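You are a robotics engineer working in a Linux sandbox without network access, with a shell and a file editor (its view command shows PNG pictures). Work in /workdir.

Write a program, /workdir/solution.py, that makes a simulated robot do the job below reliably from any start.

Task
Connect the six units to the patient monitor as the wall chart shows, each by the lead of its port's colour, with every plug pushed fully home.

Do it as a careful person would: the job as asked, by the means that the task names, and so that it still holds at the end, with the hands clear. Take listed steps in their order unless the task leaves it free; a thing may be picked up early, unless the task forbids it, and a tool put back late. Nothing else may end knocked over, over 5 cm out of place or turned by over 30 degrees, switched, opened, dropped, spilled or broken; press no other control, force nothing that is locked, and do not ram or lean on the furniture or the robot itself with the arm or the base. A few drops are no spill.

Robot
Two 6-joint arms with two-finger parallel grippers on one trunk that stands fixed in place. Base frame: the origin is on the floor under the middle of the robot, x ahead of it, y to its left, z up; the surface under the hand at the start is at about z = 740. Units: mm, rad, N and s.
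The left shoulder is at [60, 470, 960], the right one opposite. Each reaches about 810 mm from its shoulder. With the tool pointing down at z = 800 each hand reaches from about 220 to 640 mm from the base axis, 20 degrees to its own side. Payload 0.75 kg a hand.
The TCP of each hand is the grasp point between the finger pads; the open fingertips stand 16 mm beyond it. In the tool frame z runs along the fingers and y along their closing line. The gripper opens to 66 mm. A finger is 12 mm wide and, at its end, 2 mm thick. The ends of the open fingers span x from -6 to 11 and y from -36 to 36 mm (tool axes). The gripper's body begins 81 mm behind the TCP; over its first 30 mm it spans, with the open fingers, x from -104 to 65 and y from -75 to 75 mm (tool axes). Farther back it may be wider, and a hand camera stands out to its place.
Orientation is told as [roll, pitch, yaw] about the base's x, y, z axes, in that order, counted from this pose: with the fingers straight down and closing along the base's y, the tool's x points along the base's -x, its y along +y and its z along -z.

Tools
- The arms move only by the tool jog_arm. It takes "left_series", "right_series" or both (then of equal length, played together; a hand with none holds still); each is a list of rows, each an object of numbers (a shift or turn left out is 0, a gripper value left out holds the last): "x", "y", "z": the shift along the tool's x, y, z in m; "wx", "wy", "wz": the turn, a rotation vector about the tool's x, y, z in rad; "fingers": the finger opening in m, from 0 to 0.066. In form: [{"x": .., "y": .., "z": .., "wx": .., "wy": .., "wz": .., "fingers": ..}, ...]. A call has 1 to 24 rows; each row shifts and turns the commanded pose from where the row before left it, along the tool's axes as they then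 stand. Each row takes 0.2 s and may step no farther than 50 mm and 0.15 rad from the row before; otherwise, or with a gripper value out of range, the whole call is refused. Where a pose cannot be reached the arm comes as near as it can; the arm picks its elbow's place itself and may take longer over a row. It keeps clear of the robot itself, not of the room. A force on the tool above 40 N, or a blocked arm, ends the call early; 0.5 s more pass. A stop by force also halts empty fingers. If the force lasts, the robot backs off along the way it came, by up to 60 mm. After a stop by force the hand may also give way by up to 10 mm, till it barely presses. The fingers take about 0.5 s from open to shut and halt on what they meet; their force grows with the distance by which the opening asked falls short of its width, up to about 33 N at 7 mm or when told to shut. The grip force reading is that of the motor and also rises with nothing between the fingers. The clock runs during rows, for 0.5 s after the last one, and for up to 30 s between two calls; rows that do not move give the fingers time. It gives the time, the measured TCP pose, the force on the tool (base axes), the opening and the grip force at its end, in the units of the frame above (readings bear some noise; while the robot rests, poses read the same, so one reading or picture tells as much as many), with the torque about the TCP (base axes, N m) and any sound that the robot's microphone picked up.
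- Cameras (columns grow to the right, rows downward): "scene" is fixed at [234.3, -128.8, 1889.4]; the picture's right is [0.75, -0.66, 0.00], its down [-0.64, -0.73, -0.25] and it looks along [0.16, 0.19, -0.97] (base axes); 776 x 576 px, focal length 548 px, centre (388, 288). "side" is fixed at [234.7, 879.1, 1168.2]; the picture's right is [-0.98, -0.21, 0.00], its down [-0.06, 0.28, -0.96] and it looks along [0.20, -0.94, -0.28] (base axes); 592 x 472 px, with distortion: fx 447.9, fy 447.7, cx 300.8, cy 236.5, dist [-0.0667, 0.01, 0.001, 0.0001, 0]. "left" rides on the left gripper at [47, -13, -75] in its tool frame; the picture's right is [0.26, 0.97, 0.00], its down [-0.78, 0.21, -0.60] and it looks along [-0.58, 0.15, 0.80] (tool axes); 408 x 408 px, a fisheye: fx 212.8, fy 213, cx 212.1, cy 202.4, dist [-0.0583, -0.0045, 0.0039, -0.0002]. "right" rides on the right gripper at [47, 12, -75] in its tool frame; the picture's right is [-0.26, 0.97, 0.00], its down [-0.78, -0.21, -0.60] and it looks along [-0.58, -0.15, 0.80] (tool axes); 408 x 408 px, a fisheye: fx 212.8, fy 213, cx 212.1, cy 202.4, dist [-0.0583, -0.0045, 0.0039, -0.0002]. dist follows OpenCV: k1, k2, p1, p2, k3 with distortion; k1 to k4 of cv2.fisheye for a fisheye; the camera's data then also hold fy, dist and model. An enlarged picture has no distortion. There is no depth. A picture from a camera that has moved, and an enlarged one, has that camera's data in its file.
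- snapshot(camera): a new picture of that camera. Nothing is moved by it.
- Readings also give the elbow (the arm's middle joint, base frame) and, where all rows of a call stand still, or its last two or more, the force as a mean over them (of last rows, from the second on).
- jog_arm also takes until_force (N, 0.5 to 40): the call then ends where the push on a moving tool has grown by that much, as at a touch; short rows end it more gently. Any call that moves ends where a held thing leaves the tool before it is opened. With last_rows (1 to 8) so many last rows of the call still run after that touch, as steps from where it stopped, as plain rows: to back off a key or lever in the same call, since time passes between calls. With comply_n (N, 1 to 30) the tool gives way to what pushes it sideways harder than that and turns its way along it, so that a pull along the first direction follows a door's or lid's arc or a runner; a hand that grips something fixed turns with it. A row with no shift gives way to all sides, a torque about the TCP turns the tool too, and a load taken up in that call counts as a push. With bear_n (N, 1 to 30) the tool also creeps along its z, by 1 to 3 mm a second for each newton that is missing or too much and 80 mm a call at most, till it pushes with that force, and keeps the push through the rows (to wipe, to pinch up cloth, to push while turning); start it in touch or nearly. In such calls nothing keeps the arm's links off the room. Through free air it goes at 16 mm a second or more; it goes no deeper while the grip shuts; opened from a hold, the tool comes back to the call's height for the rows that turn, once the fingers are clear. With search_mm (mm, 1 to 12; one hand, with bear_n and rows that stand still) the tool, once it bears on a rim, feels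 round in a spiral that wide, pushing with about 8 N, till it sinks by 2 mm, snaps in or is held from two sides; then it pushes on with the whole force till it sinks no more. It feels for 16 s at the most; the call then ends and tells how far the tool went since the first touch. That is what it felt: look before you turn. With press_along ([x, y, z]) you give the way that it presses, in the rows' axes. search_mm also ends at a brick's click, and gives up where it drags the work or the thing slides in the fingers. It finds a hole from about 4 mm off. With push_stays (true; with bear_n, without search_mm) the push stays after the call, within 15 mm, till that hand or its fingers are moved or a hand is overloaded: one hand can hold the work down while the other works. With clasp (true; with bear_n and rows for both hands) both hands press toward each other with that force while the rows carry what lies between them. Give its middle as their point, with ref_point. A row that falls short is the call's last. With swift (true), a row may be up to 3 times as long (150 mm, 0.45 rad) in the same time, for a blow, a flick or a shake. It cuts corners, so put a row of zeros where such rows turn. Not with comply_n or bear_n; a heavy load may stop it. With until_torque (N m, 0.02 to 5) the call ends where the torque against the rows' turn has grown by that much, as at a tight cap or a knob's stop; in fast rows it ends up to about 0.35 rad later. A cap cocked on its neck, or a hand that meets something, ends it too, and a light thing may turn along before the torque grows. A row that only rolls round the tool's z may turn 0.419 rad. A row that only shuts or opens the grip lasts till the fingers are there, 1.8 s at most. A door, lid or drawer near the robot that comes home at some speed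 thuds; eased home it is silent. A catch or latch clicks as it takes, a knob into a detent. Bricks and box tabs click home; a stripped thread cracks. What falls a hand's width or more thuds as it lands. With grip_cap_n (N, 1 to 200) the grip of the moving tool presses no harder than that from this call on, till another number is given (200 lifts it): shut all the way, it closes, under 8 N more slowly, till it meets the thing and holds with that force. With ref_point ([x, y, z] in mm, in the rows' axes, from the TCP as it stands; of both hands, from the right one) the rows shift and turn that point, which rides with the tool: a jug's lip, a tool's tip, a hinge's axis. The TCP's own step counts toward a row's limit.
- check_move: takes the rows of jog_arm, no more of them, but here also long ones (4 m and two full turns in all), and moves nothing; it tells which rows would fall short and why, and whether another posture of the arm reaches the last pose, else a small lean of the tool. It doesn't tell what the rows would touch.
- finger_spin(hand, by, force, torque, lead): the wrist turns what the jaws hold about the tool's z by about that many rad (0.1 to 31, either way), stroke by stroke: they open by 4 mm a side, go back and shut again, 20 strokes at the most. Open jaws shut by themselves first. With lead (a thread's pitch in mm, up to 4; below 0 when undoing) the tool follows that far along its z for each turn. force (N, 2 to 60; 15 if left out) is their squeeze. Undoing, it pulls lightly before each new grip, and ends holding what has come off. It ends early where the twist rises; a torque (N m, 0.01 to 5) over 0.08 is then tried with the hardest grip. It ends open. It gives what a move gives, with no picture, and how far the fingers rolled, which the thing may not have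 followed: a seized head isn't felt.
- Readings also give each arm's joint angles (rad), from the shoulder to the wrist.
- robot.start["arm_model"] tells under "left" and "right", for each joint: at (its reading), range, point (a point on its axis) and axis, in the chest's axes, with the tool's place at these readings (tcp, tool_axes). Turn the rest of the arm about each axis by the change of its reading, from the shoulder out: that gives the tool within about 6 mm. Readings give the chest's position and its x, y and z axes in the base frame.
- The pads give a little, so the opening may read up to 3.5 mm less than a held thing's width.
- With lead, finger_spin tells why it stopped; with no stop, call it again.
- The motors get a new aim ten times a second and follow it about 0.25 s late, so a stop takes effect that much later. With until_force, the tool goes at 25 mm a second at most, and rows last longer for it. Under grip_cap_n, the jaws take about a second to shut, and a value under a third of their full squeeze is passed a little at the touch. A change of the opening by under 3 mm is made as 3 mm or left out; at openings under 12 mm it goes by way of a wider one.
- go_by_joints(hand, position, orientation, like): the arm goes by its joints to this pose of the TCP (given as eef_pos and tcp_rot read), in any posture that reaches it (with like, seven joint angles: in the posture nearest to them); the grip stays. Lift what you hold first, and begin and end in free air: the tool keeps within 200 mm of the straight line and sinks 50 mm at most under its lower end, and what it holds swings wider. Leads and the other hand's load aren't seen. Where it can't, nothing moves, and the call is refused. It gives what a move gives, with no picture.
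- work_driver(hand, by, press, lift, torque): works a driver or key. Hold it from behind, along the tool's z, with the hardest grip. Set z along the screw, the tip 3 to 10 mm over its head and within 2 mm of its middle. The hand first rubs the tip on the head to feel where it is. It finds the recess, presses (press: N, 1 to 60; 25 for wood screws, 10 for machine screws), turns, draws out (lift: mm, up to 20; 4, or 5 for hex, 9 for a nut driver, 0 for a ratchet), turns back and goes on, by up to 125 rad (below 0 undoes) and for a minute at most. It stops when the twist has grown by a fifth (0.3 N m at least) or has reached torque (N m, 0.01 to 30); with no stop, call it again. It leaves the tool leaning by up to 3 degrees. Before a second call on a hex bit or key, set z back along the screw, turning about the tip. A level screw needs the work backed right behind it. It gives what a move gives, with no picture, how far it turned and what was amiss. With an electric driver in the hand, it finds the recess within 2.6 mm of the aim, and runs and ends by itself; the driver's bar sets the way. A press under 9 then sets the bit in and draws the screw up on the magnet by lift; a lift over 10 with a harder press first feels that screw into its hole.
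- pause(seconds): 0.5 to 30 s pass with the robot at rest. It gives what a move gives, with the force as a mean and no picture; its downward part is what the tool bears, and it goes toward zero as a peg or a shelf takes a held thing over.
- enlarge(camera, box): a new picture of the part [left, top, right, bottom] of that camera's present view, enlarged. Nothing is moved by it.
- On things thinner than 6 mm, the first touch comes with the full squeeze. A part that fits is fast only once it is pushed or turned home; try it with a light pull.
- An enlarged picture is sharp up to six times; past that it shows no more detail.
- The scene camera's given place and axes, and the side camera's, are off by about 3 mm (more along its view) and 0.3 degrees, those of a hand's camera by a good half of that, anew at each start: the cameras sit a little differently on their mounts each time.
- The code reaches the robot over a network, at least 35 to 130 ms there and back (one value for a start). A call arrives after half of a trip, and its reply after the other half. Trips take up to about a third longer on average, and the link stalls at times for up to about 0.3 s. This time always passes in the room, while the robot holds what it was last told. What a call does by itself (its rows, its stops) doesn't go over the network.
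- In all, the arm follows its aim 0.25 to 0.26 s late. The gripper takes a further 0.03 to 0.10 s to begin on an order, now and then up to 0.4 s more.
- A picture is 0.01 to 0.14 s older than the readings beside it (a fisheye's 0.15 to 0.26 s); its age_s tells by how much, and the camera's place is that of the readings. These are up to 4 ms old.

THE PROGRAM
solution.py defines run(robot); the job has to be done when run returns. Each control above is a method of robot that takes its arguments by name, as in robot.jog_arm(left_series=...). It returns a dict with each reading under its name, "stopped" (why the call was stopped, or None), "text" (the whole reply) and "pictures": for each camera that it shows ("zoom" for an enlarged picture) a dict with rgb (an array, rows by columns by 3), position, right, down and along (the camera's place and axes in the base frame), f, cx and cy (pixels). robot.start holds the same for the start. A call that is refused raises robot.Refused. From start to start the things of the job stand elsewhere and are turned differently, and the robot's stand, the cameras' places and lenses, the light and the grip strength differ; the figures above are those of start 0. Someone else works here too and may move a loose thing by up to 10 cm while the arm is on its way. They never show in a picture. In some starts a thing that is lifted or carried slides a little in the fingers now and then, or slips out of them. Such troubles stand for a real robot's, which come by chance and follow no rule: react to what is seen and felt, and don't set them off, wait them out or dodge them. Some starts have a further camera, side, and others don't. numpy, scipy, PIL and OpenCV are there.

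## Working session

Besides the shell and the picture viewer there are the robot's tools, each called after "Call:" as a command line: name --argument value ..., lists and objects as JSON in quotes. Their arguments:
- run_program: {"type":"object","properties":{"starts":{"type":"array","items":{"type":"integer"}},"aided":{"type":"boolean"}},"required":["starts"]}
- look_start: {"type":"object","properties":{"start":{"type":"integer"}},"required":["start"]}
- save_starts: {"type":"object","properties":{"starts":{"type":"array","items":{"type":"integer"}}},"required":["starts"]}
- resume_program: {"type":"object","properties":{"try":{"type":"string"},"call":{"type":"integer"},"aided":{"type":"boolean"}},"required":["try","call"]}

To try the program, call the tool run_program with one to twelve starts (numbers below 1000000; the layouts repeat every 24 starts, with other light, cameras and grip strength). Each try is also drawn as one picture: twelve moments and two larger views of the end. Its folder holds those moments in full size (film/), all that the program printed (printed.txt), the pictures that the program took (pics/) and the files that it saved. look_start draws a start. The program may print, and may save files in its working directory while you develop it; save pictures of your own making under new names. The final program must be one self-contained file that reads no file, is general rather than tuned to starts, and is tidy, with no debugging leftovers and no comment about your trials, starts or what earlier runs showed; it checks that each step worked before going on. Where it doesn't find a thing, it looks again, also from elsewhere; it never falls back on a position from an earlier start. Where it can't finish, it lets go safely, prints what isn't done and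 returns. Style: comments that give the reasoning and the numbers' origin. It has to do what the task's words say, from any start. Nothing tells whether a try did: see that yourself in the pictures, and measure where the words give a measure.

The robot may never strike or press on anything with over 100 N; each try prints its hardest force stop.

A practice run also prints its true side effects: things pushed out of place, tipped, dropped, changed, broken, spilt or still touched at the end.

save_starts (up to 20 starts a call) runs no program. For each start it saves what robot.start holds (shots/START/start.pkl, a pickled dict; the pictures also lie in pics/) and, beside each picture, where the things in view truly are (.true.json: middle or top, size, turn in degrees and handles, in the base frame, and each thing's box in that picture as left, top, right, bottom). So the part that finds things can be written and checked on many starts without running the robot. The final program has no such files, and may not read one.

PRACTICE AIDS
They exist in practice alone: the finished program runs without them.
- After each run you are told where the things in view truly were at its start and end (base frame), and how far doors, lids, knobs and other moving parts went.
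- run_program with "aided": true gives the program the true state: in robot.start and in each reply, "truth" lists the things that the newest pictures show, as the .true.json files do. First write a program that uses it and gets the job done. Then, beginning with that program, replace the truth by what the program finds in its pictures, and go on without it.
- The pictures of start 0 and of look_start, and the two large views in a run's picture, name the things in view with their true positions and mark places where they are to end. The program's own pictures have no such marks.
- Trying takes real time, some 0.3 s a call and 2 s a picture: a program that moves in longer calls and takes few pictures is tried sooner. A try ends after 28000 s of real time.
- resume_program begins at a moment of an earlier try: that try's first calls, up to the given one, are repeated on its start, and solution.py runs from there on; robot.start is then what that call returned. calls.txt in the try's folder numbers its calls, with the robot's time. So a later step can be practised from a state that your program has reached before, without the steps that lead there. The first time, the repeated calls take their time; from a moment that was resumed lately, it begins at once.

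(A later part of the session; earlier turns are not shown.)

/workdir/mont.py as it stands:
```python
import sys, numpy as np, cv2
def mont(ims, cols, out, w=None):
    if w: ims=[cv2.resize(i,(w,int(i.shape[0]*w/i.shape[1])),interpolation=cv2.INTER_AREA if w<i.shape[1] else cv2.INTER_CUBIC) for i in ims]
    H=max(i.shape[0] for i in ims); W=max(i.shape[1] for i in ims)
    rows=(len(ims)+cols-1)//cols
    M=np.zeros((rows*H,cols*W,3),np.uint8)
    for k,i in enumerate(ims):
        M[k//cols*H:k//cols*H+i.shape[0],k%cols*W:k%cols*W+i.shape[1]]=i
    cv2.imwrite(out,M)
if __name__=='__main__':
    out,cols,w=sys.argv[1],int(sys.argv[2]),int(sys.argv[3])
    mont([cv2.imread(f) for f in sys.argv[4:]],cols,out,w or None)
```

Call:
run_program --starts '[0,1,5,8]'

```text
start 0: the program crashed; ended at 136 s after 70 calls; force stops 0; side effects: none; picture: runs/031_start0/film.png
truly, at the start (base frame, mm): red lead middle [367.0, 210.0, 743.0]; red plug middle [372.0, 341.0, 747.0], turned -7.0 degrees; red plug middle [417.0, 335.0, 747.0], turned -7.0 degrees; blue lead middle [457.0, 209.0, 744.0]; blue plug middle [462.0, 339.0, 747.0], turned -21.0 degrees; blue plug middle [505.0, 323.0, 747.0], turned -21.0 degrees; yellow lead middle [385.0, 20.0, 743.0]; yellow plug middle [348.0, 116.0, 747.0], turned 8.0 degrees; yellow plug middle [394.0, 123.0, 747.0], turned 8.0 degrees; orange lead middle [486.0, 119.0, 743.0]; orange plug middle [439.0, 27.0, 747.0], turned 166.0 degrees; orange plug middle [483.0, 16.0, 747.0], turned 166.0 degrees; green lead middle [263.0, -135.0, 743.0]; green plug middle [282.0, -263.0, 747.0], turned -161.0 degrees; green plug middle [325.0, -248.0, 747.0], turned -161.0 degrees; black lead middle [415.0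, -226.0, 743.0]
truly, at the end (base frame, mm): red lead middle [367.0, 210.0, 743.0]; red plug middle [372.0, 341.0, 747.0], turned -7.0 degrees; red plug middle [417.0, 335.0, 747.0], turned -7.0 degrees; blue lead middle [457.0, 209.0, 744.0]; blue plug middle [462.0, 339.0, 747.0], turned -21.0 degrees; blue plug middle [505.0, 323.0, 747.0], turned -21.0 degrees; yellow lead middle [385.0, 20.0, 743.0]; yellow plug middle [348.0, 116.0, 747.0], turned 8.0 degrees; yellow plug middle [394.0, 123.0, 747.0], turned 8.0 degrees; orange lead middle [486.0, 119.0, 743.0]; orange plug middle [439.0, 27.0, 747.0], turned 166.0 degrees; orange plug middle [483.0, 16.0, 747.0], turned 166.0 degrees; green lead middle [263.0, -135.0, 743.0]; green plug middle [282.0, -263.0, 747.0], turned -161.0 degrees; green plug middle [325.0, -248.0, 747.0], turned -161.0 degrees; black lead middle [415.0, -226.0, 743.0]
home 0
calls 70 real 177 s, in calls 174 s
Traceback (most recent call last):
  File "solution.py", line 1747, in run
    try: main(robot)
         ~~~~^^^^^^^
  File "solution.py", line 1819, in main
    B.survey=None;B.loose={};B.back_up_devices();B.sequence=B.order();note('ORDER',B.sequence)
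                             ~~~~~~~~~~~~~~~~~^^
  File "solution.py", line 1504, in back_up_devices
    self.back_up_monitor()
    ~~~~~~~~~~~~~~~~~~~~^^
  File "solution.py", line 1201, in back_up_monitor
    self.park(pushes[1].arm)
    ~~~~~~~~~^^^^^^^^^^^^^^^
  File "solution.py", line 1055, in park
    self.travel(arm, PARK)
    ~~~~~~~~~~~^^^^^^^^^^^
  File "solution.py", line 1052, in travel
    arm.swing(route, rest=3, fingers=opening)
    ~~~~~~~~~^^^^^^^^^^^^^^^^^^^^^^^^^^^^^^^^
  File "solution.py", line 702, in swing
    self.send(self.steps(aims, stride), **options)
    ~~~~~~~~~^^^^^^^^^^^^^^^^^^^^^^^^^^^^^^^^^^^^^
  File "solution.py", line 679, in send
    self.move(self.robot.jog_arm, **{self.hand + '_series': rows})
    ~~~~~~~~~^^^^^^^^^^^^^^^^^^^^^^^^^^^^^^^^^^^^^^^^^^^^^^^^^^^^^
  File "solution.py", line 761, in move
    raise Trouble(f'the {self.hand} arm was stopped: {self.reply["stopped"] or "out of reach"}')
<run_path>.Trouble: the right arm was stopped: out of reach

start 1: the program crashed; ended at 160 s after 82 calls; force stops 1, the hardest at 40 N; side effects: pm monitor is still touched; picture: runs/031_start1/film.png
truly, at the start (base frame, mm): red lead middle [382.0, 382.0, 743.0]; red plug middle [395.0, 494.0, 747.0], turned 21.0 degrees; red plug middle [438.0, 510.0, 747.0], turned 21.0 degrees; blue lead middle [433.0, 214.0, 743.0]; blue plug middle [384.0, 332.0, 747.0], turned 12.0 degrees; blue plug middle [429.0, 342.0, 747.0], turned 12.0 degrees; yellow lead middle [314.0, 21.0, 743.0]; yellow plug middle [304.0, 120.0, 747.0], turned 0.0 degrees; yellow plug middle [350.0, 120.0, 747.0], turned 0.0 degrees; orange lead middle [366.0, 90.0, 746.0]; orange plug middle [342.0, -10.0, 747.0], turned 180.0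 degrees; orange plug middle [388.0, -10.0, 747.0], turned 179.0 degrees; green lead middle [336.0, -294.0, 743.0]; green plug middle [298.0, -416.0, 747.0], turned 168.0 degrees; green plug middle [343.0, -425.0, 747.0], turned 168.0 degrees; black lead middle [373.0, -111.0, 743.0]
truly, at the end (base frame, mm): red lead middle [382.0, 382.0, 743.0]; red plug middle [395.0, 494.0, 747.0], turned 21.0 degrees; red plug middle [438.0, 510.0, 747.0], turned 21.0 degrees; blue lead middle [433.0, 214.0, 743.0]; blue plug middle [384.0, 332.0, 747.0], turned 12.0 degrees; blue plug middle [429.0, 342.0, 747.0], turned 12.0 degrees; yellow lead middle [314.0, 21.0, 743.0]; yellow plug middle [304.0, 120.0, 747.0], turned 0.0 degrees; yellow plug middle [350.0, 120.0, 747.0], turned 0.0 degrees; orange lead middle [366.0, 90.0, 746.0]; orange plug middle [342.0, -10.0, 747.0], turned 180.0 degrees; orange plug middle [388.0, -10.0, 747.0], turned 179.0 degrees; green lead middle [336.0, -294.0, 743.0]; green plug middle [298.0, -416.0, 747.0], turned 168.0 degrees; green plug middle [343.0, -425.0, 747.0], turned 168.0 degrees; black lead middle [373.0, -111.0, 743.0]
home 0
calls 82 real 214 s, in calls 211 s
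Traceback (most recent call last):
  File "solution.py", line 1747, in run
    try: main(robot)
         ~~~~^^^^^^^
  File "solution.py", line 1819, in main
    B.survey=None;B.loose={};B.back_up_devices();B.sequence=B.order();note('ORDER',B.sequence)
                             ~~~~~~~~~~~~~~~~~^^
  File "solution.py", line 1504, in back_up_devices
    self.back_up_monitor()
    ~~~~~~~~~~~~~~~~~~~~^^
  File "solution.py", line 1191, in back_up_monitor
    if push.step(3, forces[push]) < 2:
       ~~~~~~~~~^^^^^^^^^^^^^^^^^
  File "solution.py", line 837, in step
    self.arm.command(self.posture(depth + length) + self.lead + share * straight + (1 - share) * reaching)
    ~~~~~~~~~~~~~~~~^^^^^^^^^^^^^^^^^^^^^^^^^^^^^^^^^^^^^^^^^^^^^^^^^^^^^^^^^^^^^^^^^^^^^^^^^^^^^^^^^^^^^^
  File "solution.py", line 746, in command
    self.move(self.robot.go_by_joints, hand=self.hand, position=T[:3, 3].tolist(), orientation=angles.tolist(),
    ~~~~~~~~~^^^^^^^^^^^^^^^^^^^^^^^^^^^^^^^^^^^^^^^^^^^^^^^^^^^^^^^^^^^^^^^^^^^^^^^^^^^^^^^^^^^^^^^^^^^^^^^^^^
  File "solution.py", line 761, in move
    raise Trouble(f'the {self.hand} arm was stopped: {self.reply["stopped"] or "out of reach"}')
<run_path>.Trouble: the right arm was stopped: stopped (right hand): the force on the tool passed its limit at 40 N (the readings are from after the stop); the commanded pose is now the measured one

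start 5: the program crashed; ended at 132 s after 57 calls; force stops 0; side effects: none; picture: runs/031_start5/film.png
truly, at the start (base frame, mm): red lead middle [289.0, 230.0, 743.0]; red plug middle [362.0, 353.0, 747.0], turned -40.0 degrees; red plug middle [397.0, 323.0, 747.0], turned -40.0 degrees; blue lead middle [425.0, 260.0, 743.0]; blue plug middle [458.0, 384.0, 747.0], turned -25.0 degrees; blue plug middle [499.0, 365.0, 747.0], turned -25.0 degrees; yellow lead middle [278.0, 4.0, 743.0]; yellow plug middle [297.0, 106.0, 747.0], turned -23.0 degrees; yellow plug middle [339.0, 88.0, 747.0], turned -23.0 degrees; orange lead middle [408.0, 88.0, 743.0]; orange plug middle [388.0, -13.0, 747.0], turned -178.0 degrees; orange plug middle [434.0, -11.0, 747.0], turned -178.0 degrees; green lead middle [343.0, -333.0, 745.0]; green plug middle [284.0, -446.0, 747.0], turned 160.0 degrees; green plug middle [327.0, -462.0, 747.0], turned 160.0 degrees; black lead middle [248.0, -208.0, 743.0]
truly, at the end (base frame, mm): red lead middle [289.0, 230.0, 743.0]; red plug middle [362.0, 353.0, 747.0], turned -40.0 degrees; red plug middle [397.0, 323.0, 747.0], turned -40.0 degrees; blue lead middle [425.0, 260.0, 743.0]; blue plug middle [458.0, 384.0, 747.0], turned -25.0 degrees; blue plug middle [499.0, 365.0, 747.0], turned -25.0 degrees; yellow lead middle [278.0, 4.0, 743.0]; yellow plug middle [297.0, 106.0, 747.0], turned -23.0 degrees; yellow plug middle [339.0, 88.0, 747.0], turned -23.0 degrees; orange lead middle [408.0, 88.0, 743.0]; orange plug middle [388.0, -13.0, 747.0], turned -178.0 degrees; orange plug middle [434.0, -11.0, 747.0], turned -178.0 degrees; green lead middle [343.0, -333.0, 745.0]; green plug middle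 [284.0, -446.0, 747.0], turned 160.0 degrees; green plug middle [327.0, -462.0, 747.0], turned 160.0 degrees; black lead middle [248.0, -208.0, 743.0]
home 0
calls 56 real 147 s, in calls 145 s
Traceback (most recent call last):
  File "solution.py", line 1747, in run
    try: main(robot)
         ~~~~^^^^^^^
  File "solution.py", line 1819, in main
    B.survey=None;B.loose={};B.back_up_devices();B.sequence=B.order();note('ORDER',B.sequence)
                             ~~~~~~~~~~~~~~~~~^^
  File "solution.py", line 1504, in back_up_devices
    self.back_up_monitor()
    ~~~~~~~~~~~~~~~~~~~~^^
  File "solution.py", line 1186, in back_up_monitor
    pushes = [self.fingertips_before(arm, along(self.devices['monitor'], 0, 90 * arm.side), 18)
              ~~~~~~~~~~~~~~~~~~~~~~^^^^^^^^^^^^^^^^^^^^^^^^^^^^^^^^^^^^^^^^^^^^^^^^^^^^^^^^^^^
  File "solution.py", line 1179, in fingertips_before
    push.line_up((16, 9, 2))
    ~~~~~~~~~~~~^^^^^^^^^^^^
  File "solution.py", line 817, in line_up
    self.arm.creep(self.pose(-gaps[1]))
    ~~~~~~~~~~~~~~^^^^^^^^^^^^^^^^^^^^^
  File "solution.py", line 736, in creep
    self.command(self.aims_to(T)[-1])
    ~~~~~~~~~~~~^^^^^^^^^^^^^^^^^^^^^
  File "solution.py", line 746, in command
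    self.move(self.robot.go_by_joints, hand=self.hand, position=T[:3, 3].tolist(), orientation=angles.tolist(),
    ~~~~~~~~~^^^^^^^^^^^^^^^^^^^^^^^^^^^^^^^^^^^^^^^^^^^^^^^^^^^^^^^^^^^^^^^^^^^^^^^^^^^^^^^^^^^^^^^^^^^^^^^^^^
  File "solution.py", line 758, in move
    raise Trouble(f'a move of the {self.hand} arm was refused: {refusal}') from None
<run_path>.Trouble: a move of the right arm was refused: it found no way there; nothing moved

start 8: the program crashed; ended at 133 s after 58 calls; force stops 0; side effects: pm monitor is still touched; picture: runs/031_start8/film.png
truly, at the start (base frame, mm): red lead middle [319.0, 350.0, 743.0]; red plug middle [263.0, 481.0, 747.0], turned 14.0 degrees; red plug middle [308.0, 492.0, 747.0], turned 14.0 degrees; blue lead middle [436.0, 211.0, 743.0]; blue plug middle [372.0, 321.0, 747.0], turned 20.0 degrees; blue plug middle [415.0, 337.0, 747.0], turned 20.0 degrees; yellow lead middle [377.0, -96.0, 743.0]; yellow plug middle [299.0, -28.0, 747.0], turned 36.0 degrees; yellow plug middle [336.0, -1.0, 747.0], turned 36.0 degrees; orange lead middle [476.0, 124.0, 745.0]; orange plug middle [419.0, 41.0, 747.0], turned 152.0 degrees; orange plug middle [459.0, 20.0, 747.0], turned 152.0 degrees; green lead middle [327.0, -215.0, 743.0]; green plug middle [324.0, -345.0, 747.0], turned -171.0 degrees; green plug middle [370.0, -337.0, 747.0], turned -171.0 degrees; black lead middle [511.0, -160.0, 787.0]
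truly, at the end (base frame, mm): red lead middle [319.0, 350.0, 743.0]; red plug middle [263.0, 481.0, 747.0], turned 14.0 degrees; red plug middle [308.0, 492.0, 747.0], turned 14.0 degrees; blue lead middle [436.0, 211.0, 743.0]; blue plug middle [372.0, 321.0, 747.0], turned 20.0 degrees; blue plug middle [415.0, 337.0, 747.0], turned 20.0 degrees; yellow lead middle [377.0, -96.0, 743.0]; yellow plug middle [299.0, -28.0, 747.0], turned 36.0 degrees; yellow plug middle [336.0, -1.0, 747.0], turned 36.0 degrees; orange lead middle [476.0, 124.0, 745.0]; orange plug middle [419.0, 41.0, 747.0], turned 152.0 degrees; orange plug middle [459.0, 20.0, 747.0], turned 152.0 degrees; green lead middle [327.0, -215.0, 743.0]; green plug middle [324.0, -345.0, 747.0], turned -171.0 degrees; green plug middle [370.0, -337.0, 747.0], turned -171.0 degrees; black lead middle [511.0, -160.0, 787.0]
home 0
calls 57 real 171 s, in calls 168 s
Traceback (most recent call last):
  File "solution.py", line 1747, in run
    try: main(robot)
         ~~~~^^^^^^^
  File "solution.py", line 1819, in main
    B.survey=None;B.loose={};B.back_up_devices();B.sequence=B.order();note('ORDER',B.sequence)
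                             ~~~~~~~~~~~~~~~~~^^
  File "solution.py", line 1504, in back_up_devices
    self.back_up_monitor()
    ~~~~~~~~~~~~~~~~~~~~^^
  File "solution.py", line 1186, in back_up_monitor
    pushes = [self.fingertips_before(arm, along(self.devices['monitor'], 0, 90 * arm.side), 18)
              ~~~~~~~~~~~~~~~~~~~~~~^^^^^^^^^^^^^^^^^^^^^^^^^^^^^^^^^^^^^^^^^^^^^^^^^^^^^^^^^^^
  File "solution.py", line 1179, in fingertips_before
    push.line_up((16, 9, 2))
    ~~~~~~~~~~~~^^^^^^^^^^^^
  File "solution.py", line 817, in line_up
    self.arm.creep(self.pose(-gaps[1]))
    ~~~~~~~~~~~~~~^^^^^^^^^^^^^^^^^^^^^
  File "solution.py", line 736, in creep
    self.command(self.aims_to(T)[-1])
    ~~~~~~~~~~~~^^^^^^^^^^^^^^^^^^^^^
  File "solution.py", line 746, in command
    self.move(self.robot.go_by_joints, hand=self.hand, position=T[:3, 3].tolist(), orientation=angles.tolist(),
    ~~~~~~~~~^^^^^^^^^^^^^^^^^^^^^^^^^^^^^^^^^^^^^^^^^^^^^^^^^^^^^^^^^^^^^^^^^^^^^^^^^^^^^^^^^^^^^^^^^^^^^^^^^^
  File "solution.py", line 758, in move
    raise Trouble(f'a move of the {self.hand} arm was refused: {refusal}') from None
<run_path>.Trouble: a move of the right arm was refused: it found no way there; nothing moved
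```

```bash
cd /workdir && for s in 0 1 5 8; do echo == $s; tail -n 26 runs/031_start$s/notes.txt | grep -v '^[0-9]* \(left\|right\|     \)' | cut -c1-220; done; cat rec.py | head -60
```

```text
== 0
41 green 96 [ -32.55 -283.36    0.5     0.      0.05   -1.13]
41 black 50 [  49.1  -153.5    -0.43   -0.01   -0.02   -2.95]
41 orange 96 [ -11.24 -192.55    0.21   -0.01   -0.      0.16]
43 black 96 [ -14.17 -380.7    -0.04   -0.03   -0.03   -8.01]
46 yellow 96 [-16.52 189.98   0.03   0.01  -0.02  -1.17]
46 blue 96 [-21.91 287.19   0.54   0.     0.01   0.33]
48 red 96 [-53.4  387.74   0.27   0.     0.01  -4.86]
48 saved
52    gap 2 [-2.7 -0.2 -0.3]
57    gap 2 [-2.8  1.1 -0.3]
58    push 3 10 [-1.8 -0.3 -1.5  0.3  0.1 -0.1] [-20.   5.   7.] 1.00 18.6
59    push 3 13 [-1.7 -0.8 -2.8  0.3  0.5 -0.1] [-25.   6.   6.] 1.00 18.6
60    push 3 16 [-1.8 -1.3 -2.6  0.2  0.6 -0.2] [-26.   5.   6.] 1.00 18.6
61    push 3 19 [-1.5 -2.4 -2.8  0.   0.4 -0.1] [-31.   5.   6.] 1.00 18.6
62    push 3 10 [-1.2  1.7  0.4  0.6  0.1  0. ] [-17. -13.   4.] 1.00 18.6
63    push 3 13 [-1.2  2.7 -0.2  0.6  0.3 -0.1] [-22. -12.   2.] 1.00 18.6
64    push 3 16 [-1.   3.2  0.2  0.6  0.4 -0. ] [-19.  -2.   2.] 0.86 18.9
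65    push 3 19 [-1.   3.3  0.2  0.6  0.4 -0. ] [-26. -18.   4.] 0.73 19.2
65 backed monitor [array([-1.5, -2.4, -2.8]), array([-1. ,  3.3,  0.2])]
== 1
48 orange 96 [  60.31 -180.93    0.38   -0.02   -0.02    4.82]
50 black 96 [  65.49 -377.33    0.39   -0.01   -0.      4.96]
53 yellow 96 [-11.51 173.98  -0.1    0.02  -0.02   7.6 ]
53 blue 96 [-43.38 268.1    0.12   0.     0.02  21.03]
55 red 96 [ -1.11 391.24   0.25  -0.    -0.     5.36]
55 saved
59    gap 2 [-3.8 -1.  -1.2]
63    gap 2 [-1.9 -1.2 -0.6]
64    push 3 10 [-0.7  1.1 -0.3  0.2 -0.1  0.3] [-12.  -2.   2.] 1.00 17.9
65    push 3 13 [ 4.4 -0.5  0.2 -0.2  0.1  0.2] [-14.  -5.   3.] 1.00 17.9
66    push 3 13 [14.5 -5.1  1.  -0.3 -0.3 -0.5] [-14.  -9.   4.] 1.00 17.9
67    push 3 10 [ 1.5 -1.3  2.1 -0.3 -0.2  0.3] [-13.   3.   3.] 1.00 17.7
68    push 3 13 [28.4 -7.1  1.6 -0.3 -0.5 -1. ] [-13.  -9.   3.] 1.00 17.9
69    push 3 10 [ 9.3  2.4  4.  -0.1 -0.5  0.6] [-12.   3.   4.] 1.00 17.7
70    push 3 10 [14.8  0.9  2.5 -0.1 -0.3  0.4] [-14.   4.   4.] 1.00 17.7
71    push 3 13 [42.7 -8.5  1.1 -0.3 -0.4 -1.2] [-14. -10.   4.] 1.00 17.7
72    push 3 10 [22.3  3.5  3.9 -0.  -0.5  0.9] [-12.   3.   4.] 1.00 17.7
73    push 3 10 [26.8 -0.7  2.8 -0.2 -0.4  0.4] [-15.   3.   4.] 1.00 17.7
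74    push 3 13 [51.1 -8.5 -1.5 -0.3  0.  -1.5] [-20. -15.   6.] 1.00 17.5
75    push 3 10 [29.  -2.2 -0.3 -0.4  0.1  0.3] [-16.   3.   4.] 1.00 17.7
76    push 3 10 [29.2 -4.8 -0.4 -0.5  0.2  0.1] [-17.   2.   5.] 1.00 17.7
77    push 3 13 [29.6 -7.2 -0.6 -0.8  0.   0.1] [-19.   1.   5.] 1.00 17.7
78    push 3 16 [31.5 -8.9  0.  -0.6 -0.4 -0.7] [-11.  -2.  -1.] 1.00 17.5
79    push 3 19 [31.8 -8.8 -0.1 -0.1  0.1 -0.9] [-22.   3.   2.] 1.00 18.2
80    push 3 13 [51.4 -4.7 -1.8 -0.1  0.3 -1.1] [-28. -22.  13.] 1.00 16.6
81    push 3 16 [51.1 -4.1 -1.8 -0.2  0.5 -1.3] [-28. -25.   8.] 0.88 16.3
== 5
43 green 96 [  35.21 -286.86   -0.06   -0.     -0.      9.33]
43 black 56 [   4.98 -377.67    0.34    0.02   -0.01  -11.41]
43 orange 96 [  38.72 -181.72    0.52   -0.01   -0.01    3.99]
46 yellow 96 [ -7.2  190.13   0.33   0.     0.01   4.04]
46 blue 96 [-26.58 291.78   0.43   0.     0.02   7.03]
48 red 96 [-54.24 387.55   0.28   0.01   0.01  16.02]
48 saved
53    gap 2 [-3.4 -2.8 -0.3]
== 8
43 green 52 [  -6.62 -280.94   -0.24   -0.03   -0.01   -1.61]
43 black 38 [ 102.5  -232.09    0.62   -0.04   -0.01  -24.14]
43 orange 96 [  -7.09 -181.55   -0.1    -0.01   -0.02   -1.42]
45 green 64 [  -6.71 -280.51   -0.1    -0.      0.01   -2.26]
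45 black 96 [ -21.71 -389.85   -0.02    0.01   -0.03   -4.44]
48 yellow 96 [ -1.82 199.18  -0.01   0.01  -0.02  -1.71]
48 blue 96 [ -1.46 286.37   0.35   0.02   0.02  -0.07]
50 red 96 [ -6.13 387.8    0.27  -0.     0.    25.88]
50 saved
54    gap 2 [-3.2 -1.9 -0.8]
"""offline access to a run: Rec(run).view(call) / .state(call) with the classes of src/"""
import sys,pickle,glob,re,copy,cv2,numpy as np
from mont import mont
src=''.join(re.sub(r'^from (\w+) import \*\n+','',open(f).read(),flags=re.M)+'\n' for f in sorted(glob.glob('/workdir/src/m*.py'))+['/workdir/exp/log.py'])
open('/tmp/all_src.py','w').write(src);exec(compile(src,'/tmp/all_src.py','exec'))
def note(*a): pass
class U(pickle.Unpickler):
    def persistent_load(s,p): return globals()[p]
class Rec:
    def __init__(s,run):
        s.dir=f'/workdir/runs/{run}';s.log=pickle.load(open(s.dir+'/log.pkl','rb'))
        m=re.search(r'restored (\S+)/state_(\d+)',open(s.dir+'/printed.txt').read());s.base=int(m.group(2)) if m else 0
        s.states={int(f.split('_')[-1][:-4]):f for f in glob.glob(s.dir+'/state_*.pkl')}
        if m: s.states.setdefault(s.base,f'/workdir/runs/{m.group(1)}/state_{s.base}.pkl')
        s.notes=[l.rstrip('\n') for l in open(s.dir+'/notes.txt')]
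    def calls(s,pattern): return [int(l.split()[0]) for l in s.notes if re.search(pattern,l)]
    def state(s,n): return U(open(s.states[max([k for k in s.states if k<=n] or [min(s.states)])],'rb')).load()
    def colour(s,n): return [l.split()[2] for l in s.notes if re.match(r'\d+ (WAY|ROUND)',l) and int(l.split()[0])<=n][-1]
    def at(s,n):
        B=s.state(n);r=[r for _,_,r in s.log[:n-s.base+1] if 'left_eef_pos' in r][-1]
        for a in B.arms: a.read(r)
        return B
    def picture(s,n):
        p=dict(list(s.log[n-s.base][2]['pictures'].values())[0])
        if p['rgb'].ndim<3: p['rgb']=cv2.imdecode(p['rgb'],1)
        return p
    def view(s,n,B=None):
        B=B or s.at(n);return View(s.picture(n),B.arms[s.log[n-s.base][1]['camera']=='right'])
def draw(view,fit=None,text='',w=408,gamma=.7,P=None):
    im=(255*np.clip(view.rgb[:,:,::-1]/220,0,1)**gamma).astype(np.uint8);k=w/im.shape[1];im=cv2.resize(im,None,fx=k,fy=k,interpolation=cv2.INTER_CUBIC)
    dot=lambda p,c:cv2.circle(im,tuple(np.clip((np.array(p)+.5)*k*8-4,-9999,99999).astype(int).tolist()),int(8*max(1,k*.7)),c,-1,cv2.LINE_AA,3)
    if fit is not None and hasattr(fit,'debug'):
        Q,edges,normals,good,seen=fit.debug
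        for p,e,n,g,s in zip(view.project(apply(fit.pose,Q)),edges,normals,good,seen):
            dot(p,(255,128,0) if not s else (0,255,0) if g and abs((p-e)@n)<1.5 else (255,0,255))
    for p in [] if P is None else view.project(P): dot(p,(255,255,0))
    im=im[::-1,::-1].copy();cv2.putText(im,text,(4,16),0,.5,(0,0,0),3);cv2.putText(im,text,(4,16),0,.5,(0,255,255),1);return im
```

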